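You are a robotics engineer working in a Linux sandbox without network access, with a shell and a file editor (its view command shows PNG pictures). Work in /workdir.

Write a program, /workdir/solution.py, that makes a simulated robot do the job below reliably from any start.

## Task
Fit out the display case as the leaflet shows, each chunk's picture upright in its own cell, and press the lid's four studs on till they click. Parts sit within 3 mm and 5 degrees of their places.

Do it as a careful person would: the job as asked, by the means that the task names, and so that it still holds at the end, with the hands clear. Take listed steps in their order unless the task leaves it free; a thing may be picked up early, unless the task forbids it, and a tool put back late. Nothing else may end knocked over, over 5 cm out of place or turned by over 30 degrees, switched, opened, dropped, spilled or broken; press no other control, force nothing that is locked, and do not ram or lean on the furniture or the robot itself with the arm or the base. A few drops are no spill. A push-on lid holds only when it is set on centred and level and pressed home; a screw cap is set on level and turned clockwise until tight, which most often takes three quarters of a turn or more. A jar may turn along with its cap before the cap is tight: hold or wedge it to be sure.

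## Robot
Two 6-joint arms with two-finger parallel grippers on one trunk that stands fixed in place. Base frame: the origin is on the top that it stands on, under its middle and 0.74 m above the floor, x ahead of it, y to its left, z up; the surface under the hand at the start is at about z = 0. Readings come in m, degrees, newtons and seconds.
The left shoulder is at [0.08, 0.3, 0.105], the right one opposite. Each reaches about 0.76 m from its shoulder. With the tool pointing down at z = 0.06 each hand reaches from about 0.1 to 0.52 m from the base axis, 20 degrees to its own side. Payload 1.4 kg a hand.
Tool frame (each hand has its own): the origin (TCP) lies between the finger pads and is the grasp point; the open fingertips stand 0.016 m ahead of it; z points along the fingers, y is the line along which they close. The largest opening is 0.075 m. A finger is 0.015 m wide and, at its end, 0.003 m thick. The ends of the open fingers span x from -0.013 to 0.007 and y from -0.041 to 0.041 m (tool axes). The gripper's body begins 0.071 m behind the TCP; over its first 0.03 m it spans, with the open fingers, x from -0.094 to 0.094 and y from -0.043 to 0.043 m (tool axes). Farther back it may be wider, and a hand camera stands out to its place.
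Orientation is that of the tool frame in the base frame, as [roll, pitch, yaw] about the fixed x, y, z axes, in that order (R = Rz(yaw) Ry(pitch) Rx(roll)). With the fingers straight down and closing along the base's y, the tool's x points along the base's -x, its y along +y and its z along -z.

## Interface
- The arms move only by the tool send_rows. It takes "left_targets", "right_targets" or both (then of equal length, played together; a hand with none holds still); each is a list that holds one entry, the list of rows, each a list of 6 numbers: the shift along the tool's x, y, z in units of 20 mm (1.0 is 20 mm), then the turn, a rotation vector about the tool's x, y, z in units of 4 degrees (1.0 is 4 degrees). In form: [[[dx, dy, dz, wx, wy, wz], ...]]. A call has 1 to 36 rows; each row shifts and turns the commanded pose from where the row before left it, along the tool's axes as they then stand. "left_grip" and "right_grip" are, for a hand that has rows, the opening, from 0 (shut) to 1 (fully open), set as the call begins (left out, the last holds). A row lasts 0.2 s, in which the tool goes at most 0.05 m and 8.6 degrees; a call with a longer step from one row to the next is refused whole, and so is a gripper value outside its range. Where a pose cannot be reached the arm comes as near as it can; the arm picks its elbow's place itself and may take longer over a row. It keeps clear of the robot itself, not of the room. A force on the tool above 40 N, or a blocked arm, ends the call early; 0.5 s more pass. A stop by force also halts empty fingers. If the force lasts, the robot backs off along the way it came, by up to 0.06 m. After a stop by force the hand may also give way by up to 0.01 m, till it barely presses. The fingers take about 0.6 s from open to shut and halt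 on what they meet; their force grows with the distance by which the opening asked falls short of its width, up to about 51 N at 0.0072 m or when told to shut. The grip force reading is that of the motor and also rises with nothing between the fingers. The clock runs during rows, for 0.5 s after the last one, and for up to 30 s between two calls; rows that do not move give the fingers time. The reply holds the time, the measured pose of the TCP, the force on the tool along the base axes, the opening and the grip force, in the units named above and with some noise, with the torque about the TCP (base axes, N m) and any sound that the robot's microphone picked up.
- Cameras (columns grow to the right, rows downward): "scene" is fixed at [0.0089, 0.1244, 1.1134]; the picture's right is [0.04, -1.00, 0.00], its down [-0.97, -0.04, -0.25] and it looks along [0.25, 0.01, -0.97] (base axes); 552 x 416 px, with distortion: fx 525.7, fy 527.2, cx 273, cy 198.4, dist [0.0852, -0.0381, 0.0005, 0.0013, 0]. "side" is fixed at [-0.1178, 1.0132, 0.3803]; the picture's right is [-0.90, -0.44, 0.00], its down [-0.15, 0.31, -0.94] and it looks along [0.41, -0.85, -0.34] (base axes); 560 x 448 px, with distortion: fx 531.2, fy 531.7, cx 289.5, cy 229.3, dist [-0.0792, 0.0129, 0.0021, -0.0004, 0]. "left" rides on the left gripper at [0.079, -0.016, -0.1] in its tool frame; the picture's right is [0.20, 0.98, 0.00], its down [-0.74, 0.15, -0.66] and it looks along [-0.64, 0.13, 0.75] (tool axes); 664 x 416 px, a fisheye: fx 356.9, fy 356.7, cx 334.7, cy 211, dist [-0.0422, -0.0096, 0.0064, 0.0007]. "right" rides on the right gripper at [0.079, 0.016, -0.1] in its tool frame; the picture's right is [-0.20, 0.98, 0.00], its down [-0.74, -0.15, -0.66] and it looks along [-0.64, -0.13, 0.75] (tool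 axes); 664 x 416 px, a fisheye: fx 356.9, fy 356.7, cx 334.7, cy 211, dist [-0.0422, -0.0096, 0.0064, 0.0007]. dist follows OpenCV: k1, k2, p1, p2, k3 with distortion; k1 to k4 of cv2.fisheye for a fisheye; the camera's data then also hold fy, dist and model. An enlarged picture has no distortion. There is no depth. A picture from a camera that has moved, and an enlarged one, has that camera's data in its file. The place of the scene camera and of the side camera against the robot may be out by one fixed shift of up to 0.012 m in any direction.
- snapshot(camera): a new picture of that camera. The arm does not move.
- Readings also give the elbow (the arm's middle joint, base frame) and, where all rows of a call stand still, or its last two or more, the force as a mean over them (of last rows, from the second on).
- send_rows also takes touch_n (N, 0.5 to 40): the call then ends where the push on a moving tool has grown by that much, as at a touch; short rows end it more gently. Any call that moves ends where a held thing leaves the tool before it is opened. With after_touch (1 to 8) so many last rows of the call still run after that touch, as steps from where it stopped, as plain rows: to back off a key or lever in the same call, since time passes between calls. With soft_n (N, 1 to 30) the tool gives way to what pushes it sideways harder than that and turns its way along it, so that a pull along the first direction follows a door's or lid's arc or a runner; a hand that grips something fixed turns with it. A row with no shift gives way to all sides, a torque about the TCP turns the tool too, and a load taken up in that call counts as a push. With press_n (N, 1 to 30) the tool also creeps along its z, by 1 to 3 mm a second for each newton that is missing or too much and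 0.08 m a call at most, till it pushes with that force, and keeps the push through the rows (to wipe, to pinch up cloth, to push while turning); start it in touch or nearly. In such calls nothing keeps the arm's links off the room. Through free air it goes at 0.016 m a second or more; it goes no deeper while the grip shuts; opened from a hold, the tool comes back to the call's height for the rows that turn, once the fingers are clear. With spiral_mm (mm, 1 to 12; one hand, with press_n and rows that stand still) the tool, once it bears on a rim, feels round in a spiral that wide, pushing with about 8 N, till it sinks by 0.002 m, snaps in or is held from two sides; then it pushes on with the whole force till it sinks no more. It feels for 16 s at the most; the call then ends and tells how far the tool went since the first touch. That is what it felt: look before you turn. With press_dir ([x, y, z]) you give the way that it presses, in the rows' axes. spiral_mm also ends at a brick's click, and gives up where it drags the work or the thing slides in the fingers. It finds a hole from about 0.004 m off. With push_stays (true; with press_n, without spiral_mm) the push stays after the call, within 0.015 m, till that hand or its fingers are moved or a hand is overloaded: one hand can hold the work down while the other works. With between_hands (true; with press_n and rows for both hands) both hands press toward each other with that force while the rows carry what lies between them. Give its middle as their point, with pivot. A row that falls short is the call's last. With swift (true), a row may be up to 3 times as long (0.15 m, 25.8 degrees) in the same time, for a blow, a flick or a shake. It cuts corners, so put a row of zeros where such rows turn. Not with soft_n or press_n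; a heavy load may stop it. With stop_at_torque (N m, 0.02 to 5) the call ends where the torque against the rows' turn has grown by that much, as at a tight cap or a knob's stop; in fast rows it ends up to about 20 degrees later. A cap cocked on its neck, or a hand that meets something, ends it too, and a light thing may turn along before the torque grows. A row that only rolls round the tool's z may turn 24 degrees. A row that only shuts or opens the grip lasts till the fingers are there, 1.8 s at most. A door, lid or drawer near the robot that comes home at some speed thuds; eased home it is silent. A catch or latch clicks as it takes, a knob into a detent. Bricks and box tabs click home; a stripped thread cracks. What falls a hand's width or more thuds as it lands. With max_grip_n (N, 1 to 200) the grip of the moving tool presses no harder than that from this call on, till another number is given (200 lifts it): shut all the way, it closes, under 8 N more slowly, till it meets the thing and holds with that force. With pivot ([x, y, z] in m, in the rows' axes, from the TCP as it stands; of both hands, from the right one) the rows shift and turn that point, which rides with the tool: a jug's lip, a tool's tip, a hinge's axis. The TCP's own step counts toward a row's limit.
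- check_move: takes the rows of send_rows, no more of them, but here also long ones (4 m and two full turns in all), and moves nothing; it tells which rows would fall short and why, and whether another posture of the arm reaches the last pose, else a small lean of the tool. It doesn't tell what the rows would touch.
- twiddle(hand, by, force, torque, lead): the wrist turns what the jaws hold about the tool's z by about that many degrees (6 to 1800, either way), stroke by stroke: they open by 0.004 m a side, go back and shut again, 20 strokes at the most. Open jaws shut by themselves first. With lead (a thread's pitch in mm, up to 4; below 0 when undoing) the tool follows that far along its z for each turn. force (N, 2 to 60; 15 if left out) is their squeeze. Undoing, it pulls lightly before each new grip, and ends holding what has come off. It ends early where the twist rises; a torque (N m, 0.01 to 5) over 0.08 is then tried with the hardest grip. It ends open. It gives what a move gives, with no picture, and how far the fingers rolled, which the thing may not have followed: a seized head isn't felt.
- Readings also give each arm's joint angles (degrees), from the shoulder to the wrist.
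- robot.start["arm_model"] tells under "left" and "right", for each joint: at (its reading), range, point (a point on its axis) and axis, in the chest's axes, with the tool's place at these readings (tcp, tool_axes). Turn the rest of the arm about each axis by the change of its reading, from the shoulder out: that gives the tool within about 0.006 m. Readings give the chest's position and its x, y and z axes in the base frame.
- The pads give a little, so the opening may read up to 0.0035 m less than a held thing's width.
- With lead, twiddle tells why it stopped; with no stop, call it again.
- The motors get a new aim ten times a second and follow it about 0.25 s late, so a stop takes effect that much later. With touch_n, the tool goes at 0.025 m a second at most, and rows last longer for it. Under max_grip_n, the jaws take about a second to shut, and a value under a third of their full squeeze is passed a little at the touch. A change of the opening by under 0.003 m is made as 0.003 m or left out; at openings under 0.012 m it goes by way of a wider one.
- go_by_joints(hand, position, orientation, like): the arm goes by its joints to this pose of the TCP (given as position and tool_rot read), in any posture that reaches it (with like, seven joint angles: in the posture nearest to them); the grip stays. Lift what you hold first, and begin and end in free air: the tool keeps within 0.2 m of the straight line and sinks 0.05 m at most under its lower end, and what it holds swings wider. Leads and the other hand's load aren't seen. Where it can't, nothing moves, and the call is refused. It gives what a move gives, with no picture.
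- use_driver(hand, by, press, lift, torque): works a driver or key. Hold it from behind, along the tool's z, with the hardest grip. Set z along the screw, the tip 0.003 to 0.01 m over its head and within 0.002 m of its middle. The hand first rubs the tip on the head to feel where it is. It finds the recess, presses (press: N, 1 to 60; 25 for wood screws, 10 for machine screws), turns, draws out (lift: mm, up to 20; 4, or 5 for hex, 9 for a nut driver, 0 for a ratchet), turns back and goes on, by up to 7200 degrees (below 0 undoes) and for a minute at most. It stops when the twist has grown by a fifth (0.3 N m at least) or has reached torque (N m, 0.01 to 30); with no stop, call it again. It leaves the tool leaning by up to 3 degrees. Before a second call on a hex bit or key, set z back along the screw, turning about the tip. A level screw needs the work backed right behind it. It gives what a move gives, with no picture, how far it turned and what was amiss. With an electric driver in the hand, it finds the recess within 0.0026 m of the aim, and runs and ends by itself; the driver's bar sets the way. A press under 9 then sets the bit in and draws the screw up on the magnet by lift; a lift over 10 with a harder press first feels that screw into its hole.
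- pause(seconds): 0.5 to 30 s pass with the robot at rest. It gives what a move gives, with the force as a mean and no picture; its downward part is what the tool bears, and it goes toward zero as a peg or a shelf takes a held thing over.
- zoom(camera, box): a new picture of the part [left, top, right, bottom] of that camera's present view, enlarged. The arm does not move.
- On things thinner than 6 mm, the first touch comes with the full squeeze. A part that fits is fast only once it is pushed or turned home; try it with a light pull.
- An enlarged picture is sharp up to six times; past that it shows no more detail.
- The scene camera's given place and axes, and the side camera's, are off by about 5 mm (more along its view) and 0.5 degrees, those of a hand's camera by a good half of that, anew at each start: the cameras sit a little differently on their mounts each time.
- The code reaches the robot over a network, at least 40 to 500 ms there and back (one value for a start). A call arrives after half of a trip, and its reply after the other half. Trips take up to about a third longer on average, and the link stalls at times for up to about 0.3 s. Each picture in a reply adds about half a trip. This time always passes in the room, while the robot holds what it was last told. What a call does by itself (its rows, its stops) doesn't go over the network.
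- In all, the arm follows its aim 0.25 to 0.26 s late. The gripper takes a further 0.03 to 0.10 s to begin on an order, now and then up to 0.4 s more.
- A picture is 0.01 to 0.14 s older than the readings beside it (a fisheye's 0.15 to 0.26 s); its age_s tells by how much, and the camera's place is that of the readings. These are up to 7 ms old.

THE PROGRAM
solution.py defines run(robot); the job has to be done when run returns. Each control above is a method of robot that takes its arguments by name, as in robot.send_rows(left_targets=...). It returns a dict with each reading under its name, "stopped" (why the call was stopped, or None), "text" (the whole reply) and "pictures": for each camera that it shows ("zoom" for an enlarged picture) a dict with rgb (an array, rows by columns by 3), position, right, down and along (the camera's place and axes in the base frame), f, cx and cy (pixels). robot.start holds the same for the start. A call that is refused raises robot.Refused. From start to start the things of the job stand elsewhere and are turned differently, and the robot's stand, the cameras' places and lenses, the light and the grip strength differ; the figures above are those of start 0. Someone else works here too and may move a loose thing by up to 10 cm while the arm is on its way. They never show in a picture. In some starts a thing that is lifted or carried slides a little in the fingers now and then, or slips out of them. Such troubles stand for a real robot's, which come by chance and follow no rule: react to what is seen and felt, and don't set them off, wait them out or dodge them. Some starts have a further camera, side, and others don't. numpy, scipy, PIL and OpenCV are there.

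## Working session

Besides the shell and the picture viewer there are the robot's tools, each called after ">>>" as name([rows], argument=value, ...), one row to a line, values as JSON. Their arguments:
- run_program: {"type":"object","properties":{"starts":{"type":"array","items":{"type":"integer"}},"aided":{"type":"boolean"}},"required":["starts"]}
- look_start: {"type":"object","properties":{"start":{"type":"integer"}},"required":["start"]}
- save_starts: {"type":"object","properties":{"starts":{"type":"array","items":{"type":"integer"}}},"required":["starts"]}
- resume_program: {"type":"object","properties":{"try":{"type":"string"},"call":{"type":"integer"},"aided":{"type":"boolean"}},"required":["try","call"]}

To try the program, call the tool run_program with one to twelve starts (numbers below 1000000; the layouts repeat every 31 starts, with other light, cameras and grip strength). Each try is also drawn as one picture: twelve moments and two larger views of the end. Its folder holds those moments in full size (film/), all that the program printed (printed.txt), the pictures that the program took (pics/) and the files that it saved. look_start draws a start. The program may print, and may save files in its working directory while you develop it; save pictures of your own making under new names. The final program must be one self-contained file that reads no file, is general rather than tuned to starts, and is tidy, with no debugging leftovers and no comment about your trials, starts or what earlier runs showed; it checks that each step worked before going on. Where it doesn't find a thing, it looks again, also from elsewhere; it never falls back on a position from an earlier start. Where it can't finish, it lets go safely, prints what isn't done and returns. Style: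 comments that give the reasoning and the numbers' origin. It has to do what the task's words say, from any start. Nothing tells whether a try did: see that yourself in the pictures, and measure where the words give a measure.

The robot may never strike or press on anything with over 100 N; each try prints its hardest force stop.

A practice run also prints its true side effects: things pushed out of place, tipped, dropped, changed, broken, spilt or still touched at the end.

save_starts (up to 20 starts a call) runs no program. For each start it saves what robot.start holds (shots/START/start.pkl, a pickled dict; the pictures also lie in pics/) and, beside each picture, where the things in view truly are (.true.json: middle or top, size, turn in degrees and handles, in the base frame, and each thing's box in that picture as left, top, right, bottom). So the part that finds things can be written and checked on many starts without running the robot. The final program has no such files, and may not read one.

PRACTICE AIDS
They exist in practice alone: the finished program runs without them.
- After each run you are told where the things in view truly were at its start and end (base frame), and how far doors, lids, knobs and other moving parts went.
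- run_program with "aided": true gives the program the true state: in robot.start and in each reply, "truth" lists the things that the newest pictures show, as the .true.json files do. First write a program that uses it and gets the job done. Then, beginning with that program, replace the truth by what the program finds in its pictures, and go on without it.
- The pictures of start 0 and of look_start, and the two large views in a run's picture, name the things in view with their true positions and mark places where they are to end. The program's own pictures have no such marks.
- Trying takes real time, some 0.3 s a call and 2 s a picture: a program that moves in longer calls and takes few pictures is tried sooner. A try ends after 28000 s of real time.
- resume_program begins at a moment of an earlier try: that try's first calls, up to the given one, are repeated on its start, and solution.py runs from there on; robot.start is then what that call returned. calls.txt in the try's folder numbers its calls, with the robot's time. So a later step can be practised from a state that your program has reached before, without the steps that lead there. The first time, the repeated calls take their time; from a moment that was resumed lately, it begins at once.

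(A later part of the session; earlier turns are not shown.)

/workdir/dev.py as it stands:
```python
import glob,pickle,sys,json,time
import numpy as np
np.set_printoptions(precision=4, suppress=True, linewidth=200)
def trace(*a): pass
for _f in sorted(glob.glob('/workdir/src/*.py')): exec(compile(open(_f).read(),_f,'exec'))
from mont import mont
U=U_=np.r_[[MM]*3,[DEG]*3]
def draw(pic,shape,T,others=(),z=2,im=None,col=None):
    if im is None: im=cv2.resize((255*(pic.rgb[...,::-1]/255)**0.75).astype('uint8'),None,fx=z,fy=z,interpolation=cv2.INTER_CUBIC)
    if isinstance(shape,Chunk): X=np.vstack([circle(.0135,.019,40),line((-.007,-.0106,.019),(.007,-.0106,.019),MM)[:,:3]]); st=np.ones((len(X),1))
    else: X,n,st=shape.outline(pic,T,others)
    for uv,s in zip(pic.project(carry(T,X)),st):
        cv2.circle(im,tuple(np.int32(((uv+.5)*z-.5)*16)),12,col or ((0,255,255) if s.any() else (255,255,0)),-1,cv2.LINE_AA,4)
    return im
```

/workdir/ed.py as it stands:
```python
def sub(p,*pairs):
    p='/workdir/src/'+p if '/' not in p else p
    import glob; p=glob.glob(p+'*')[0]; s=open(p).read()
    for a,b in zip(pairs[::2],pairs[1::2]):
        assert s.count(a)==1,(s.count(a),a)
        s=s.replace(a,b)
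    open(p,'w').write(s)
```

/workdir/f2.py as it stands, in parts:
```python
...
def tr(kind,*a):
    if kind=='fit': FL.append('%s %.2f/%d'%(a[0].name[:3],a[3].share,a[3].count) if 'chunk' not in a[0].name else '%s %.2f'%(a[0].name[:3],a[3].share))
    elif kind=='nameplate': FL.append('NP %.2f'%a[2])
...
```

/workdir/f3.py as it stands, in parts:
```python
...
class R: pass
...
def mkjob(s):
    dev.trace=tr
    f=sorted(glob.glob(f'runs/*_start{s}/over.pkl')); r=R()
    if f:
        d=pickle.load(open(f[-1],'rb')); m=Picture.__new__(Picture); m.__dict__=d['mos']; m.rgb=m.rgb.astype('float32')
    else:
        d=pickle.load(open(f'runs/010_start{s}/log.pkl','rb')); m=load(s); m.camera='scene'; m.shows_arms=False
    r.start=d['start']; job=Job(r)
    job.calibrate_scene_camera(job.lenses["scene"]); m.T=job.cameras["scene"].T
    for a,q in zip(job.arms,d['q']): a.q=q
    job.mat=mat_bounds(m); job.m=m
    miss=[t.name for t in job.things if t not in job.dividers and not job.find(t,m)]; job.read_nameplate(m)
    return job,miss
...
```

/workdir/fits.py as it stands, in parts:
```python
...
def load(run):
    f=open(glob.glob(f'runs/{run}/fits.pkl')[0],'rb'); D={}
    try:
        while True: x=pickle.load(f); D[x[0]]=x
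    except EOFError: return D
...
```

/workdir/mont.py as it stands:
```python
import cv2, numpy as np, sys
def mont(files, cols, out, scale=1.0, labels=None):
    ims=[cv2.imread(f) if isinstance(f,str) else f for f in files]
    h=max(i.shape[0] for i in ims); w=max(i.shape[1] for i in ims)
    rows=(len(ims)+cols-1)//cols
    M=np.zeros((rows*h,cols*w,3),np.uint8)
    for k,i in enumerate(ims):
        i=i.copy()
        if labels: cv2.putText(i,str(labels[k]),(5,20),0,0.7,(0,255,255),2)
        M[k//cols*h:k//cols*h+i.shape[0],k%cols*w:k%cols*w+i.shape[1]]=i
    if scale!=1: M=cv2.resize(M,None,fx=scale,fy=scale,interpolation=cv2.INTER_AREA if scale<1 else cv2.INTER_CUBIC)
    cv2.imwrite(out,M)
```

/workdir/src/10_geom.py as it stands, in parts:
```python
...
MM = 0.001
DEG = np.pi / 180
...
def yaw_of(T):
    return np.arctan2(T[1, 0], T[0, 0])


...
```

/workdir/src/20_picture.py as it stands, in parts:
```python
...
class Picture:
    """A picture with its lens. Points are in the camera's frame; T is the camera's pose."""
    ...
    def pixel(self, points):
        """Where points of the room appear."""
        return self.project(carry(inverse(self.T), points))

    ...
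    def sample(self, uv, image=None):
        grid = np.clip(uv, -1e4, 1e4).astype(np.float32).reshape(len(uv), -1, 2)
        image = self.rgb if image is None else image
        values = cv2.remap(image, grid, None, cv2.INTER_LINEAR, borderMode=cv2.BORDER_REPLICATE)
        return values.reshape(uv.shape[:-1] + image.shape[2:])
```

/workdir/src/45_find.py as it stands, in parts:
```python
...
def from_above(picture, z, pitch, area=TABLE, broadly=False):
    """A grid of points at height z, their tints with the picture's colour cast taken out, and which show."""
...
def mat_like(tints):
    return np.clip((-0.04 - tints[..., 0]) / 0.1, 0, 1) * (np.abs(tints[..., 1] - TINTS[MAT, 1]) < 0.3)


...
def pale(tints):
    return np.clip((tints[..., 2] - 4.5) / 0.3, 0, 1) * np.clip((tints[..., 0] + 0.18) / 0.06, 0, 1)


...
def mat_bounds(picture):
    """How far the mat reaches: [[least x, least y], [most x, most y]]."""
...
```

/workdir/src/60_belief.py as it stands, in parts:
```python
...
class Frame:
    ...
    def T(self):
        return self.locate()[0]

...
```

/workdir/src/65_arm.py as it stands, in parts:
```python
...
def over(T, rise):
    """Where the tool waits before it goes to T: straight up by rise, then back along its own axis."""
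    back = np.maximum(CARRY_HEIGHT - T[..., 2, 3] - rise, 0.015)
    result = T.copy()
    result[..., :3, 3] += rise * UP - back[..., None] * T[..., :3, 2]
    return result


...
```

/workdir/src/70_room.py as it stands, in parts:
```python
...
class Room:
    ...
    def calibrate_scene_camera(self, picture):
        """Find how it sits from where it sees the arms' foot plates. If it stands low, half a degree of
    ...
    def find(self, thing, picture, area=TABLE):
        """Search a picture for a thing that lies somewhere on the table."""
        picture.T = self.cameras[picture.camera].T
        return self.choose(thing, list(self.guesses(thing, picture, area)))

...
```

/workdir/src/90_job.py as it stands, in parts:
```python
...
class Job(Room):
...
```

```bash
cd /workdir && cat fits.py; python fits.py runs/037_start76 3 42 48 50 51 5; grep -n "LEAFLET" -A6 src/40_models.py | head -40; python - <<'E'
import pickle,cv2
d=pickle.load(open('/workdir/runs/037_start76/over.pkl','rb')); cv2.imwrite('/workdir/v/b.png',cv2.resize(d['mos']['rgb'][...,::-1],None,fx=.8,fy=.8,interpolation=cv2.INTER_AREA)); print(d['mat'])
print([ (t['name'],t['centre']) for t in d['start']['truth']][-4:])
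E
```

```text
import sys,pickle,cv2,glob
from mont import mont
def load(run):
    f=open(glob.glob(f'runs/{run}/fits.pkl')[0],'rb'); D={}
    try:
        while True: x=pickle.load(f); D[x[0]]=x
    except EOFError: return D
if __name__=='__main__':
    ims=[];lab=[];H=330; cols=3
    for a in sys.argv[1:]:
        if a.startswith('H'): H=int(a[1:])
        elif a.startswith('C'): cols=int(a[1:])
        elif '_' in a: D=load(a); r=a.split('start')[1]
        else:
            for j in D[int(a)][2]:
                i=cv2.imdecode(j,1); ims.append(cv2.resize(i,(i.shape[1]*H//i.shape[0],H),interpolation=cv2.INTER_AREA)); lab.append(f'{r} #{a} '+D[int(a)][1])
    mont(ims,min(cols,len(ims)),'v/a.png',1,lab)
269:LEAFLET = Shape([(np.array([[x, y, z] for y in (-0.21, 0.21) for x, z in ((0, 0), (0.155, 0.257), (0.2, 0))]), PAPER)],
270-                [line((0, -0.21, 0), (0, 0.21, 0))] + [line((0, y, 0), (0.062, y, 0.103)) for y in (-0.21, 0.21)],
271-                berth=6 * MM)
272-
273-
[[-0.048 -0.43 ]
 [ 0.744  0.89 ]]
[('purple painted chunk', [0.259, 0.29, 0.01]), ('clear lid', [0.546, -0.145, 0.012]), ('press stud', [0.325, 0.315, 0.008]), ('press stud', [0.425, 0.266, 0.008])]Traceback (most recent call last):
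  File "/workdir/fits.py", line 13, in <module>
    elif '_' in a: D=load(a); r=a.split('start')[1]
                     ~~~~^^^
  File "/workdir/fits.py", line 4, in load
    f=open(glob.glob(f'runs/{run}/fits.pkl')[0],'rb'); D={}
           ~~~~~~~~~~~~~~~~~~~~~~~~~~~~~~~~~^^^
IndexError: list index out of range
```

View /workdir/v/a.png

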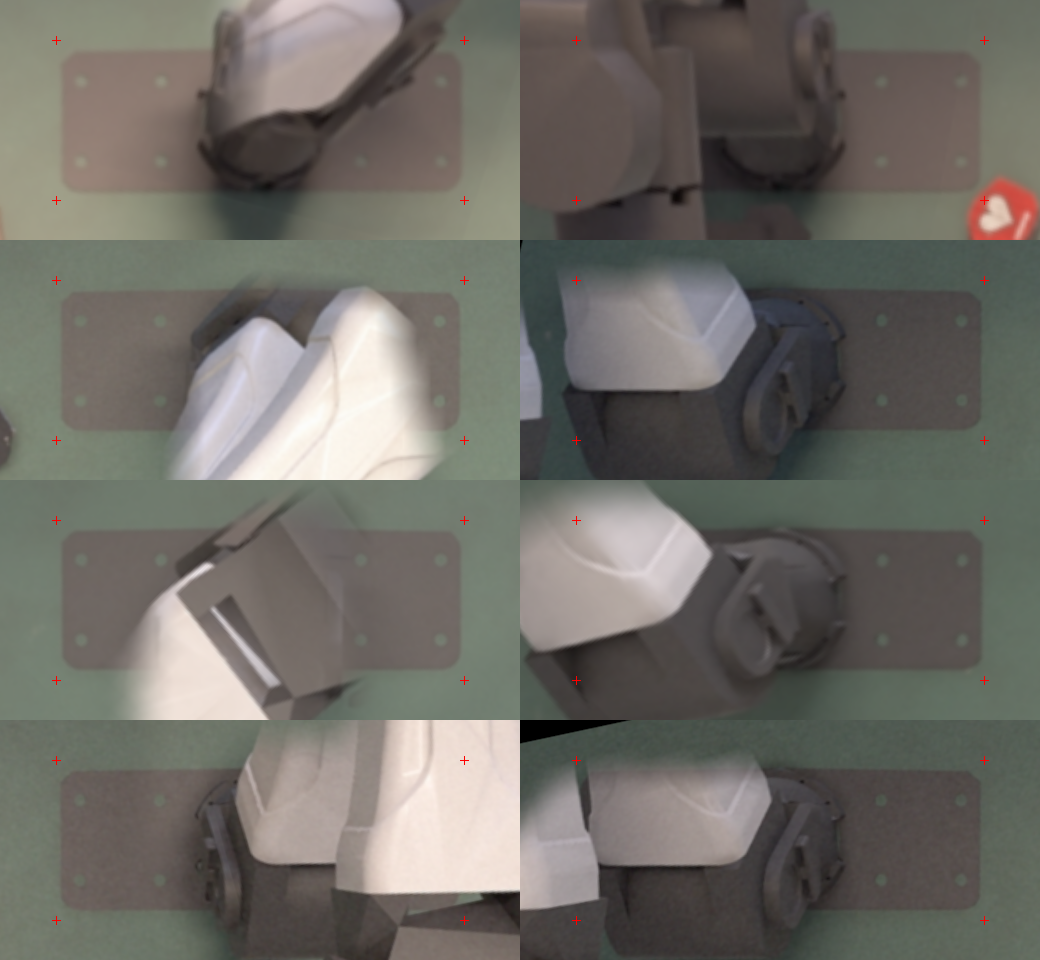

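View /workdir/v/b.png

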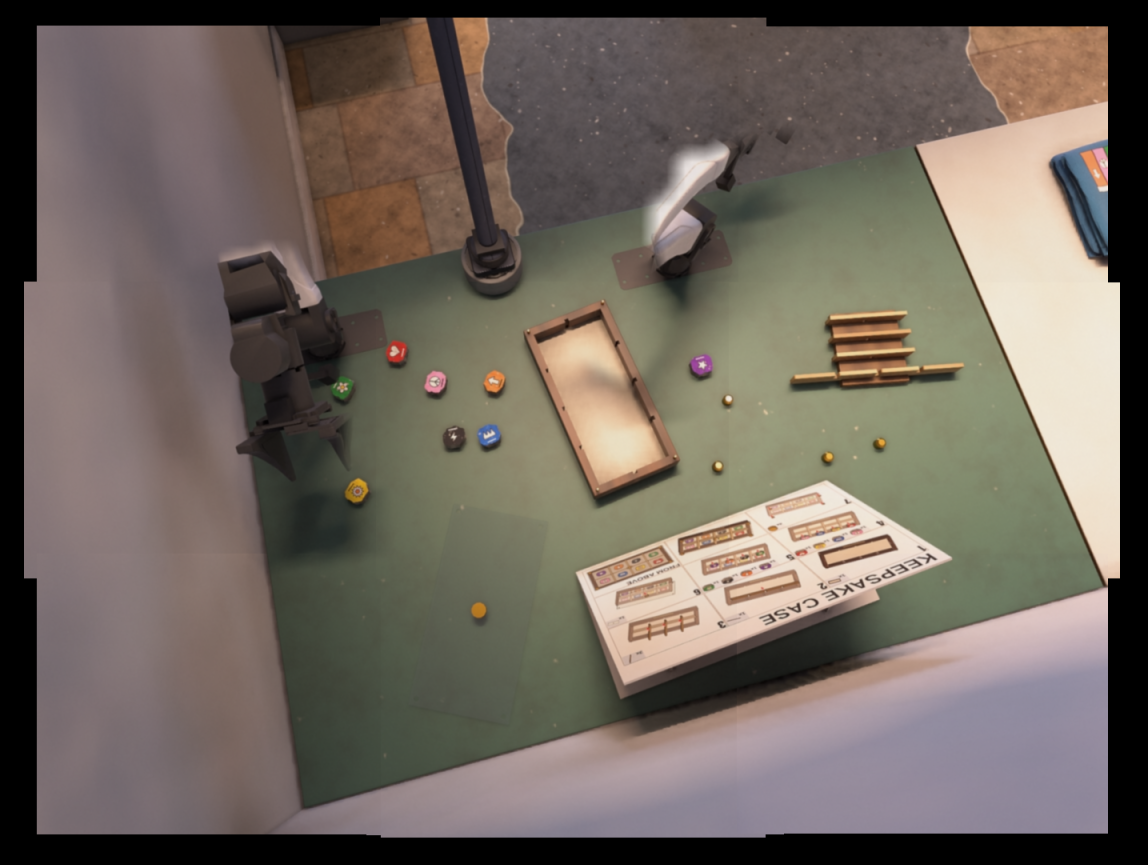

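```bash
cd /workdir && python fits.py 037_start76 3 4 42 48 50 51; cat src/30_shapes.py
```

```text
# ---------------------------------------------------------------- shapes and their fit to pictures

# Typical tint() of each material, sampled from enlarged pictures. Edges next to HIDING are not used.
MAT, WALNUT, FELT, PINE, BEECH, BRASS, PAPER, SLOT, STONE, SHEET, STEEL, HIDING = range(12)
TINTS = np.array([[-0.24, -0.27, 4.35], [0.42, -0.28, 4.05], [0.14, -0.20, 5.00], [0.30, -0.46, 4.70],
                  [0.42, -0.45, 4.35], [0.10, -0.80, 4.20], [0.12, -0.08, 5.15], [0.42, -0.28, 3.75],
                  [0.14, -0.12, 4.90], [0.00, -0.12, 4.50], [-0.1, -0.19, 4.25], [0.05, 0.05, 3.90]])
# Behind the lid's sheet all is a dull grey, from which only the mat and the wood's top faces differ, by this much.
HAZY = np.zeros_like(TINTS)
HAZY[[MAT, WALNUT, PINE]] = [-0.07, -0.02, 0.1], [0.08, -0.02, 0.0], [0.1, -0.12, 0.2]


def block(x, y, z):
    return np.array(list(itertools.product(x, y, z)), float)


def line(a, b, pitch=3 * MM):
    """Points along an edge, each with the edge's direction (n x 6)."""
    a, b = np.asarray(a, float), np.asarray(b, float)
    n = max(2, round(length(b - a) / pitch))
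    return np.c_[a + np.outer((np.arange(n) + 0.5) / n, b - a), np.tile(unit(b - a), (n, 1))]


def loop(corners, pitch=3 * MM):
    return np.vstack([line(a, b, pitch) for a, b in zip(corners, np.roll(corners, -1, 0))])


def rectangle(half_x, half_y, z):
    return np.array([[half_x, half_y, z], [-half_x, half_y, z], [-half_x, -half_y, z], [half_x, -half_y, z]])


class Shape:
    """Convex pieces, each given as (corner points, material), and points along the edges.
    berth is how much further than from other things the arms stay away from it."""

    smear = 0.5         # pixels by which blur and gloss may make it look larger or smaller
    roughness = 0.12 * MM       # how far its true edges may lie from mine

    def __init__(self, pieces, edges=(), berth=0.0):
        self.berth = berth
        faces = [np.unique(ConvexHull(points).equations.round(7), axis=0) for points, _ in pieces]
        most = max(map(len, faces))
        self.faces = np.array([np.vstack([f] + [f[:1]] * (most - len(f))) for f in faces])
        self.materials = np.array([[material] * most for _, material in pieces])
        self.corners = np.vstack([points for points, _ in pieces])
        self.low, self.high = self.corners.min(0), self.corners.max(0)
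        self.middle, self.radius = (self.low + self.high) / 2, length(self.high - self.low) / 2
        self.edges = np.vstack(edges) if len(edges) else np.zeros((0, 6))

    def spread_points(self, share, pitch=0.012):
        """Points all through the shape's bounding box, shrunk to that share of its size."""
        axes = (np.linspace(low, high, int((high - low) / pitch) + 2) for low, high in zip(self.low, self.high))
        return self.middle + share * (block(*axes) - self.middle)

    def resting(self, R):
        """Its pose when it is turned by R and touches the ground, with its middle over the origin."""
        T = pose(-R @ self.middle, R)
        return shifted(T, -carry(T, self.corners)[:, 2].min() * UP)

    def cast(self, T, rays):
        """Distance, material and face normal that rays from the camera meet; T is the shape's pose there."""
        normals = self.faces[..., :3]
        outside = (normals @ inverse(T)[:3, 3] + self.faces[..., 3])[..., None].astype(np.float32)
        slope = normals.astype(np.float32) @ (rays @ T[:3, :3]).T.astype(np.float32)
        at = -outside / np.where(slope == 0, 1e-12, slope)
        entering = np.where(slope < 0, at, -np.inf)
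        enter, leave = entering.max(1), np.where(slope >= 0, at, np.inf).min(1)
        enter = np.where((enter < leave) & (enter > 0), enter, np.inf)
        piece, ray = enter.argmin(0), np.arange(len(rays))
        face = entering[piece, :, ray].argmax(1)
        return enter[piece, ray], self.materials[piece, face], normals[piece, face] @ T[:3, :3].T

    def clearance(self, T, points):
        """A lower bound of each point's distance from the shape at pose T."""
        local = carry(inverse(T), points)
        distance = np.maximum(self.low - local, local - self.high).max(-1)
        near = distance < 0.07
        distance[near] = (self.faces[..., :3] @ local[near].T + self.faces[..., 3:]).max(1).min(0)
        return distance

    def outline(self, picture, T, others):
        """Edge points that show in the picture: places, pixel normals, and the step in tint across each."""
        X, uv, normal = edge_pixels(picture, T, self.edges)
        keep = picture.inside(uv)
        edges, X, uv, normal = self.edges[keep], X[keep], uv[keep], normal[keep]
        scene = [(self, T)] + list(others)
        distance = np.linalg.norm(X, axis=1)
        _, materials, faces = map(np.array, zip(*(cast(scene, picture.rays(uv + side * normal)) for side in (-1.5, 1.5))))
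        step = tint_step(materials, (materials != MAT) & (faces @ picture.T[2, :3] < 0.3), behind_sheet(others, X))
        keep = (cast(scene, unit(X))[0] > distance - 1.5 * MM) & (materials != HIDING).all(0) & step.any(1)
        return edges[keep, :3], normal[keep], step[keep]

    def fit(self, picture, guess, cov, others):
        return fit_edges(picture, self, guess, cov, others)


def cast(scene, rays):
    """What rays meet first among (shape, pose) pairs; the mat where they meet nothing."""
    distance, material, normal = np.full(len(rays), np.inf), np.full(len(rays), MAT), np.zeros((len(rays), 3))
    for shape, T in scene:
        middle = carry(T, shape.middle)
        passing = np.flatnonzero(middle @ middle - np.maximum(rays @ middle, 0) ** 2 < shape.radius ** 2)
        if len(passing):
            d, m, n = shape.cast(T, rays[passing])
            nearer = d < distance[passing]
            met = passing[nearer]
            distance[met], material[met], normal[met] = d[nearer], m[nearer], n[nearer]
    return distance, material, normal


def behind_sheet(scene, X):
    hazy = np.zeros(len(X), bool)
    for shape, T in scene:
        if shape is LID:
            hazy = Shape.cast(LID, T, unit(X))[0] < np.linalg.norm(X, axis=1) - MM
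    return hazy


def tint_step(materials, upright, hazy):
    """From the first of two faces to the second. An upright face is darker, and takes on the colour of its neighbour."""
    clear = np.diff(TINTS[materials] - upright[..., None] * [0, 0, 0.3], axis=0)[0]
    clear[upright.any(0), :2] *= 0.55
    clear[:, 2] = np.clip(clear[:, 2], -0.7, 0.7)
    return np.where(hazy[:, None], np.diff(HAZY[materials] * ~upright[..., None], axis=0)[0], clear)


def edge_pixels(picture, T, edges):
    X = carry(T, edges[:, :3])
    uv = picture.project(X)
    along = unit(picture.project(carry(T, edges[:, :3] + 1e-4 * edges[:, 3:6])) - uv)
    return X, uv, np.c_[-along[:, 1], along[:, 0]]


def find_steps(picture, uv, normal, step, reach, strip=2):
    """Along each normal, the places (pixels) where the colour changes, and how well each change
    matches the expected step in tint. Where the step is given as zero, any step in brightness counts."""
    s = np.arange(-reach - 4.0, reach + 5.0)
    along = np.c_[-normal[:, 1], normal[:, 0]]
    track = uv[:, None] + s[:, None] * normal[:, None]
    profile = np.mean([picture.sample(track + k * along[:, None]) for k in range(-strip, strip + 1)], 0)
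    slope = np.linalg.norm(profile[:, 2:] - profile[:, :-2], axis=2)
    before, here, after = slope[:, 2:-4], slope[:, 3:-3], slope[:, 4:-2]
    offset = s[4:-4] + np.clip(0.5 * (after - before) / np.maximum(2 * here - before - after, 1e-3), -0.5, 0.5)
    beside = tint((profile[:, :-2] + profile[:, 1:-1] + profile[:, 2:]) / 3)
    change = np.clip(beside[:, 6:] - beside[:, :-6], [-1, -1, -0.5], [1, 1, 0.5])
    trust = 1 / np.array([0.08, 0.14, 0.45]) ** 2       # shade changes brightness most, red/green least
    size = (step ** 2 * trust).sum(1, keepdims=True)
    match = np.clip((change * (step * trust)[:, None]).sum(2) / np.maximum(size, 1e-9) / 0.7, 0, 1) ** 2
    match = np.where(size > 0, match, np.clip(np.abs(change[..., 2]) / 0.2, 0, 1) ** 2)
    match[~step[:, :2].any(1)] *= 0.5                   # a step in brightness alone may be a shadow's
    strongest = cv2.dilate(here, np.ones((1, 7), np.uint8))
    peak = (here > before) & (here >= after) & (here > 0.5 * strongest) & picture.inside(track[:, 4:-4], 2)
    weight = match * peak
    best = np.argsort(-weight, axis=1)[:, :6]
    return np.take_along_axis(offset, best, 1), np.take_along_axis(weight, best, 1)


class Fit:
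    """A shape's pose in a camera's frame, its covariance (own frame), what the picture alone
    tells (information, and pull away from the guess), and the share of edge points that were found."""

    def __init__(self, T, cov, information=None, pull=None, share=0.0, count=0):
        self.T, self.cov, self.information, self.pull = T, cov, information, pull
        self.share, self.count = share, count


def fit_edges(picture, shape, guess, cov, others=lambda T: (), rounds=4):
    """Move a shape from a guessed pose (with covariance) until its edges lie on the picture's edges.
    others(T) lists the (shape, pose) pairs around it."""
    prior, T, open_cov = np.linalg.inv(cov), guess, cov
    trials = np.random.default_rng(0).standard_normal((3000, 6))
    for stage in range(rounds):
        X, normal, step = shape.outline(picture, T, others(T))
        if len(X) < 8:
            return Fit(guess, cov)
        uv = picture.project(carry(T, X))
        gradient = np.stack([((picture.project(carry(T, X + 1e-5 * e)) - uv) * normal).sum(1) / 1e-5 for e in np.eye(3)], 1)
        J = np.c_[gradient, np.cross(X, gradient)]
        width = np.sqrt(((J @ open_cov) * J).sum(1))
        offset, weight = find_steps(picture, uv, normal, step, int(np.clip(3 * width.max(), 5 if stage > 1 else 9, 70)))
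        floor = np.maximum(0.6, shape.roughness * np.linalg.norm(gradient, axis=1))
        base = as_six(inverse(guess) @ T)
        x = np.zeros(6)
        if stage == 0 and np.median(width) > 1.5:
            x = search_edges(J, offset, weight, trials @ np.linalg.cholesky(cov).T, width, prior)
        for blur in (6, 4, 3, 2, 1.5, 1.2, 1, 1)[min(2 * stage, 4):]:
            sigma = (floor * blur)[:, None]
            miss = offset - (J @ x)[:, None]
            p = weight * np.exp(-0.5 * (miss / sigma) ** 2)
            sure = p.sum(1) / (p.sum(1) + 0.12)
            target = (p * offset).sum(1) / (p.sum(1) + 1e-12)
            Jw = J * (sure / sigma[:, 0] ** 2)[:, None] * min(0.5, 30 / len(J))     # neighbours share their errors
            information = Jw.T @ J
            x = np.linalg.solve(information + prior, Jw.T @ target - prior @ base)
        T = T @ nudge(x)
        open_cov = np.linalg.inv(information + prior)
    found = np.minimum((weight * (np.abs(miss) < 2 * sigma)).sum(1) / 0.25, 1)
    return Fit(T, open_cov, information, (information + prior) @ as_six(inverse(guess) @ T),
               found.mean(), found.sum())


def search_edges(J, offset, weight, trials, width, prior):
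    """Coarse to fine, the change of pose among many trials that brings most edge points near a step."""
    some = slice(None, None, max(1, len(J) // 200))
    J, offset, weight, width = J[some], offset[some], weight[some], width[some]
    grid, rows = np.arange(-80, 81), np.arange(len(J))
    best = np.zeros((1, 6))
    for scale in (1.3, 0.45, 0.18, 0.07):
        sigma = np.maximum(1.2, 0.25 * scale * width)[:, None, None]
        table = (weight[..., None] * np.exp(-0.5 * ((offset[..., None] - grid) / sigma) ** 2)).max(1)
        x = np.vstack([best, best[np.arange(len(trials)) % len(best)] + scale * trials])
        score = table[rows, np.clip(np.rint(x @ J.T).astype(int), -80, 80) + 80].mean(1)
        best = x[np.argsort(0.002 * ((x @ prior) * x).sum(1) - score)[:20]]
    return best[0]
```

View /workdir/v/a.png

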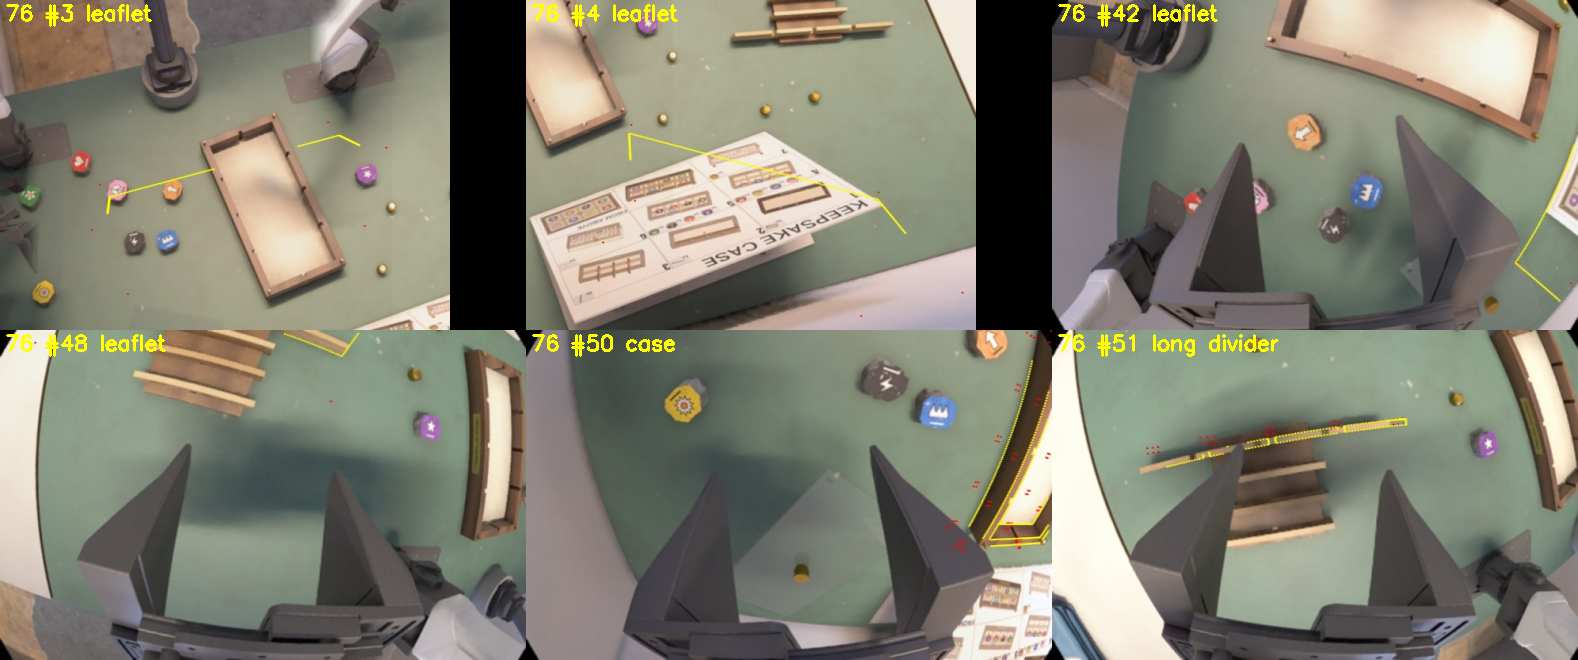

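```bash
cd /workdir && cat > q8.py <<'E'
from f3 import *
ims=[];lab=[]
for s in map(int,sys.argv[1:]):
    d=pickle.load(open(sorted(glob.glob(f'runs/*_start{s}/over.pkl'))[-1],'rb')); m=Picture.__new__(Picture); m.__dict__=d['mos']; m.rgb=m.rgb.astype('float32')
    points,tints,shows=from_above(m,0,5*MM,broadly=True)
    rgb=m.sample(m.pixel(points))*shows[...,None]
    g=lambda a: np.repeat((np.clip(a,0,1)*shows*255).astype('uint8')[...,None],3,2)
    ims+=[rgb[...,::-1].astype('uint8'),g(pale(tints)),g(mat_like(tints)),g((tints[...,2]-4)/1.5)]; lab+=[str(s),'pale','mat','lum']
mont(ims,4,'v/a.png',1,lab)
E
python q8.py 76 3 57 73 19; grep -n "def tint" -A8 src/20_picture.py
```

```text
3:def tint(rgb):
4-    """Log red/green, log blue/green and log brightness: the light shifts these, but
5-    leaves the step between two neighbouring materials nearly the same."""
6-    v = np.log(np.maximum(rgb, 0) + 6.0)
7-    return np.stack([v[..., 0] - v[..., 1], v[..., 2] - v[..., 1], np.log(rgb.mean(-1) + 6.0)], -1)
8-
9-
10-class Picture:
11-    """A picture with its lens. Points are in the camera's frame; T is the camera's pose."""
```

View /workdir/v/a.png

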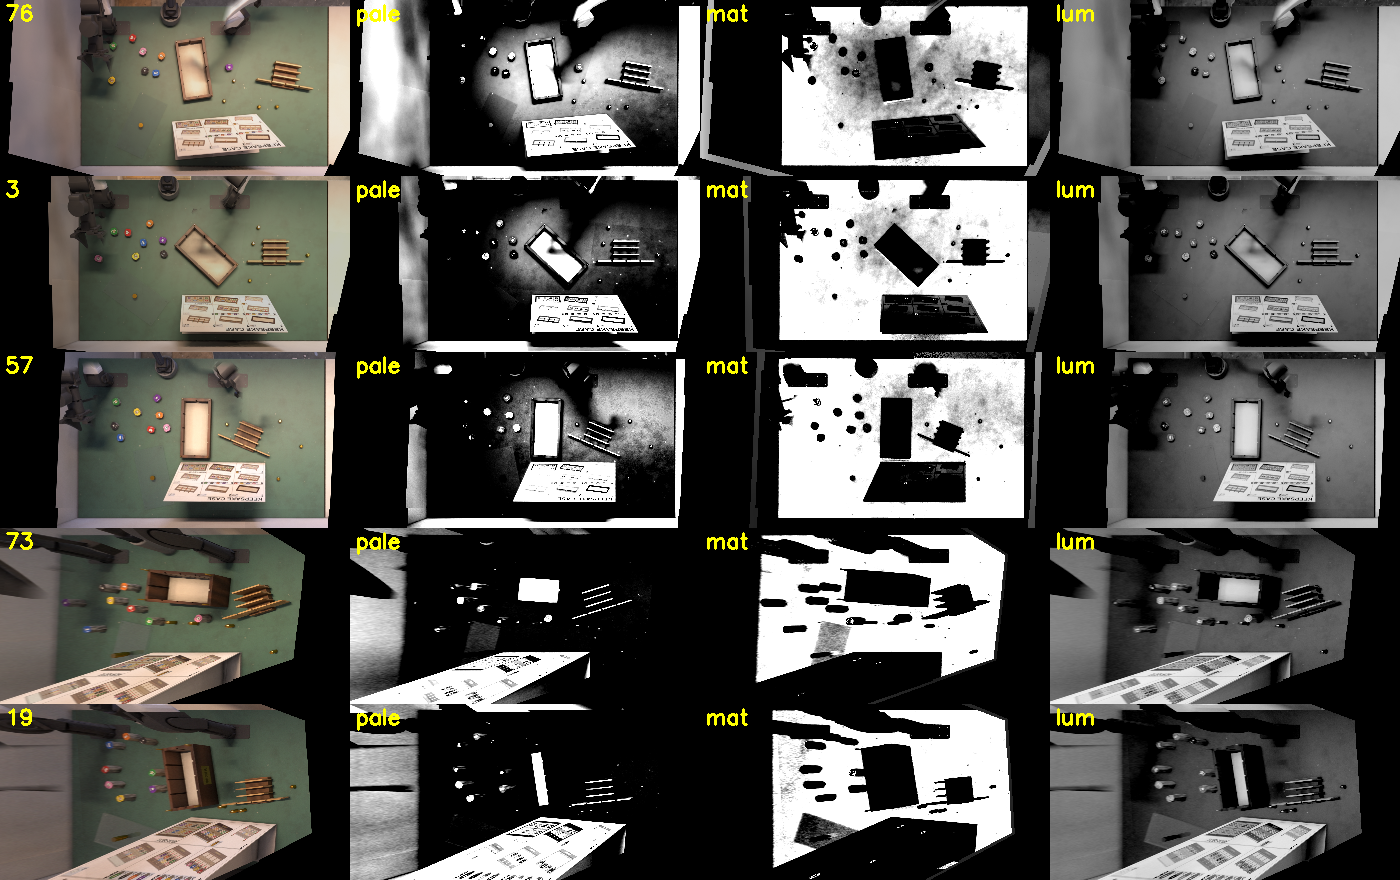

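```bash
cd /workdir && cat > q9.py <<'E'
from f3 import *
def one(s):
    d=pickle.load(open(sorted(glob.glob(f'runs/*_start{s}/over.pkl'))[-1],'rb')); m=Picture.__new__(Picture); m.__dict__=d['mos']; m.rgb=m.rgb.astype('float32')
    r=R(); r.start=d['start']; L=[]
    dev.trace=lambda k,*a: L.append('%s %.2f/%d'%(a[0].name[:1],a[4].share,a[4].count)) if k=='fit' else None
    job=Job(r); job.calibrate_scene_camera(job.lenses['scene']); m.T=job.cameras['scene'].T; job.mat=mat_bounds(m)
    for a,q in zip(job.arms,d['q']): a.q=q
    ok=[job.find(t,m) for t in (job.case,job.leaflet)]
    return s%31,f'{s:3d} '+''.join('.X'[not o] for o in ok)+' %4.0f %4.0f %3.0f '%(*job.leaflet.T[:2,3]/MM,yaw_of(job.leaflet.T)/DEG)+' '.join(L)
if __name__=='__main__':
    from multiprocessing import Pool
    cv2.setNumThreads(1)
    S=list(map(int,sys.argv[1:])) or sorted({int(f.split('start')[1].split('/')[0]) for f in glob.glob('runs/*/over.pkl')})
    for _,l in sorted(Pool(2).map(one,S)): print(l.replace('0.','.'))
E
python - <<'E'
from ed import sub
sub('45','''    return np.clip((tints[..., 2] - 4.5) / 0.3, 0, 1) * np.clip((tints[..., 0] + 0.18) / 0.06, 0, 1)''','''    return np.clip((tints[..., 2] - 4.5) / 0.3, 0, 1) * (1 - mat_like(tints))''')
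sub('70','''    stencil, reach, yaws, enough, vague = staticmethod(leaflet_stencil), 0.25, np.arange(-40, 41, 2) * DEG, 0.7, 4
''','''    stencil, reach, yaws, enough, vague = staticmethod(leaflet_stencil), 0.25, np.arange(-40, 41, 2) * DEG, 0.7, 4
    least = 60
''')
E
grep -n "pale" src/*.py | cut -c1-60; export OMP_NUM_THREADS=1; time python q9.py
```

```text
src/40_models.py:103:    """The clear sheet with its knob. T
src/45_find.py:63:def pale(tints):
src/45_find.py:79:    return [(wood_like, rim, 0.5), (not_ma
src/45_find.py:96:    return [(pale, within(x - 8, y, 6, 208
  0 ..  534  260   0 c .82/657 c .01/5 l 1.00/220 l .05/4
 62 ..  535  259   0 c .84/734 c .26/223 l 1.00/220 l .11/16
  1 ..  534  337   2 c .77/664 c .28/215 l 1.00/220 l .25/30
 63 ..  532  338   2 c .73/630 c .24/184 l 1.00/219 l .10/12
  2 ..  486  -36  -3 c .83/726 c .31/267 l 1.00/220 l .50/110
 64 ..  486  -37  -3 c .82/682 c .30/262 l 1.00/220 l .52/110
  3 ..  520  277  -0 c .76/629 c .09/78 l .80/176 l .34/40 l .17/38
 65 ..  521  272  -0 c .96/823 c .32/270 l 1.00/219 l .68/150
  4 ..  534   51  -0 c .88/699 c .88/700 l .98/216 l .63/139
 66 ..  536   56  -0 c .75/623 c .27/231 l 1.00/219 l .42/93
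  5 ..  534  261   0 c .85/702 c .30/214 l 1.00/220 l 1.00/220
 67 ..  535  262   0 c .84/680 c .27/215 l 1.00/220 l 1.00/220
  6 ..  435  260   0 c .79/645 c .07/36 l 1.00/220 l 1.00/220
 68 ..  435  259   0 c .84/691 c .06/35 l 1.00/220 l 1.00/220
  7 ..  536  259  -0 c .87/741 c .24/207 l 1.00/220 l 1.00/220
 69 ..  536  259  -0 c .92/732 c .23/205 l 1.00/220 l 1.00/220
  8 ..  533  264  -0 c .75/635 c .23/199 l 1.00/220 l 1.00/220
 70 ..  533  264  -0 c .79/664 c .23/206 l 1.00/220 l 1.00/220
  9 ..  543  252  -0 c .83/714 c .32/263 l .92/201 l .92/201
 71 ..  544  250  -0 c .95/801 c .36/303 l 1.00/220 l .29/64
 10 ..  531  247  -1 c .81/698 c .31/267 l 1.00/220 l 1.00/220
 72 ..  531  247  -1 c .86/738 c .33/289 l 1.00/220 l 1.00/220
 11 ..  534  159   0 c .63/519 c .32/173 c .26/207 c .23/166 c .23/199 c .11/68 l 1.00/220 l 1.00/220
 73 ..  535  146   0 c .39/301 c .83/629 l .98/215 l .67/145
 12 ..  495  343  -2 c .87/749 c .31/262 l .63/137 l 1.00/219
 74 ..  497  346  -3 c .75/620 c .22/196 l 1.00/220 l 1.00/220
 13 ..  534  262   0 c .86/702 c .29/252 l 1.00/220 l 1.00/220
 75 ..  534  261   0 c .95/812 c .31/256 l 1.00/220 l 1.00/220
 14 ..  506  218   5 c .75/544 c .19/161 l .99/217 l .06/10
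 76 .X    0    0   0 c .80/702 c .10/83 l .68/149 l .12/20 l .06/12
 15 ..  533  261   0 c .80/698 c .26/230 l 1.00/220 l 1.00/220
 77 ..  534  261   0 c .77/641 c .26/226 l 1.00/220 l 1.00/220
 16 ..  528  -56   0 c .76/638 c .32/265 l 1.00/219 l .08/9
 47 ..  527  -52   0 c .83/732 c .29/252 l 1.00/220 l 1.00/220
 78 ..  526  -52   0 c .82/654 c .25/203 l 1.00/220 l 1.00/220
 17 ..  530  -39  -0 c .88/761 c .11/51 l 1.00/219 l .40/85
 48 ..  531  -39  -0 c .86/751 c .13/65 l 1.00/218 l .34/41
 79 ..  531  -38  -0 c .88/767 c .13/63 l 1.00/220 l .32/37
 18 ..  530  265   1 c .81/674 c .20/177 l .99/217 l .99/217
 80 ..  530  265   1 c .75/608 c .21/151 l 1.00/219 l 1.00/219
 19 ..  503  317  -5 c .93/693 c .93/692 l 1.00/219 l .70/152
 81 ..  501  313  -5 c .89/696 c .18/139 l .95/208 l .52/114
 20 ..  498   40  -3 c .73/608 c .31/217 l 1.00/220 l .08/10
 51 ..  504   31  -4 c .61/391 c .20/166 c .24/193 c .20/160 c .33/258 c .12/96 l .99/218 l .58/128
 82 ..  498   38  -3 c .89/768 c .30/218 l 1.00/220 l .14/16
 21 ..  536  251  -0 c .92/790 c .29/252 l 1.00/219 l 1.00/219
 52 ..  537  250  -0 c .78/656 c .28/242 l 1.00/220 l 1.00/220
 83 ..  536  250  -0 c .79/688 c .30/260 l 1.00/220 l 1.00/220
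 22 ..  525  -43  -0 c .90/731 c .30/245 l .96/211 l .96/211
 84 ..  522  -48  -0 c .87/742 c .31/213 l .62/136 l 1.00/219
 23 ..  533  281  -0 c .72/634 c .27/225 l .99/216 l .99/216
 54 ..  535  281  -0 c .79/649 c .23/185 l 1.00/220 l 1.00/220
 85 ..  535  281  -0 c .80/655 c .29/255 l 1.00/220 l 1.00/220
 24 ..  480  141  10 c .92/748 c .29/255 l 1.00/220 l .06/7
 55 ..  479  143  10 c .86/747 c .25/218 l 1.00/220 l .14/16
 86 ..  480  138   9 c .69/588 c .15/127 l 1.00/219 l .12/18
 25 ..  541  265   0 c .92/782 c .26/230 l 1.00/220 l 1.00/220
 26 ..  472  277  -0 c .85/745 c .27/217 l 1.00/220 l .00/0
 57 ..  470  277  -0 c .92/749 c .00/4 l .96/210 l .03/3
 27 ..  497  146   3 c .90/774 c .26/225 l 1.00/220 l .51/112
 58 ..  495  146   3 c .86/758 c .28/236 l 1.00/220 l .09/20
 28 ..  532  259  -0 c .81/533 c .27/179 l 1.00/220 l 1.00/220
 29 ..  532  266   2 c .95/793 c .30/258 l 1.00/219 l .05/6
 60 ..  530  266   2 c .84/679 c .29/228 l 1.00/220 l .07/8
 30 ..  535  260   0 c .88/695 c .40/338 l 1.00/220 l 1.00/220
 61 ..  535  261  -0 c .86/691 c .24/208 l 1.00/220 l 1.00/220
real	1m19.891s
user	2m22.621s
sys	0m0.613s
```

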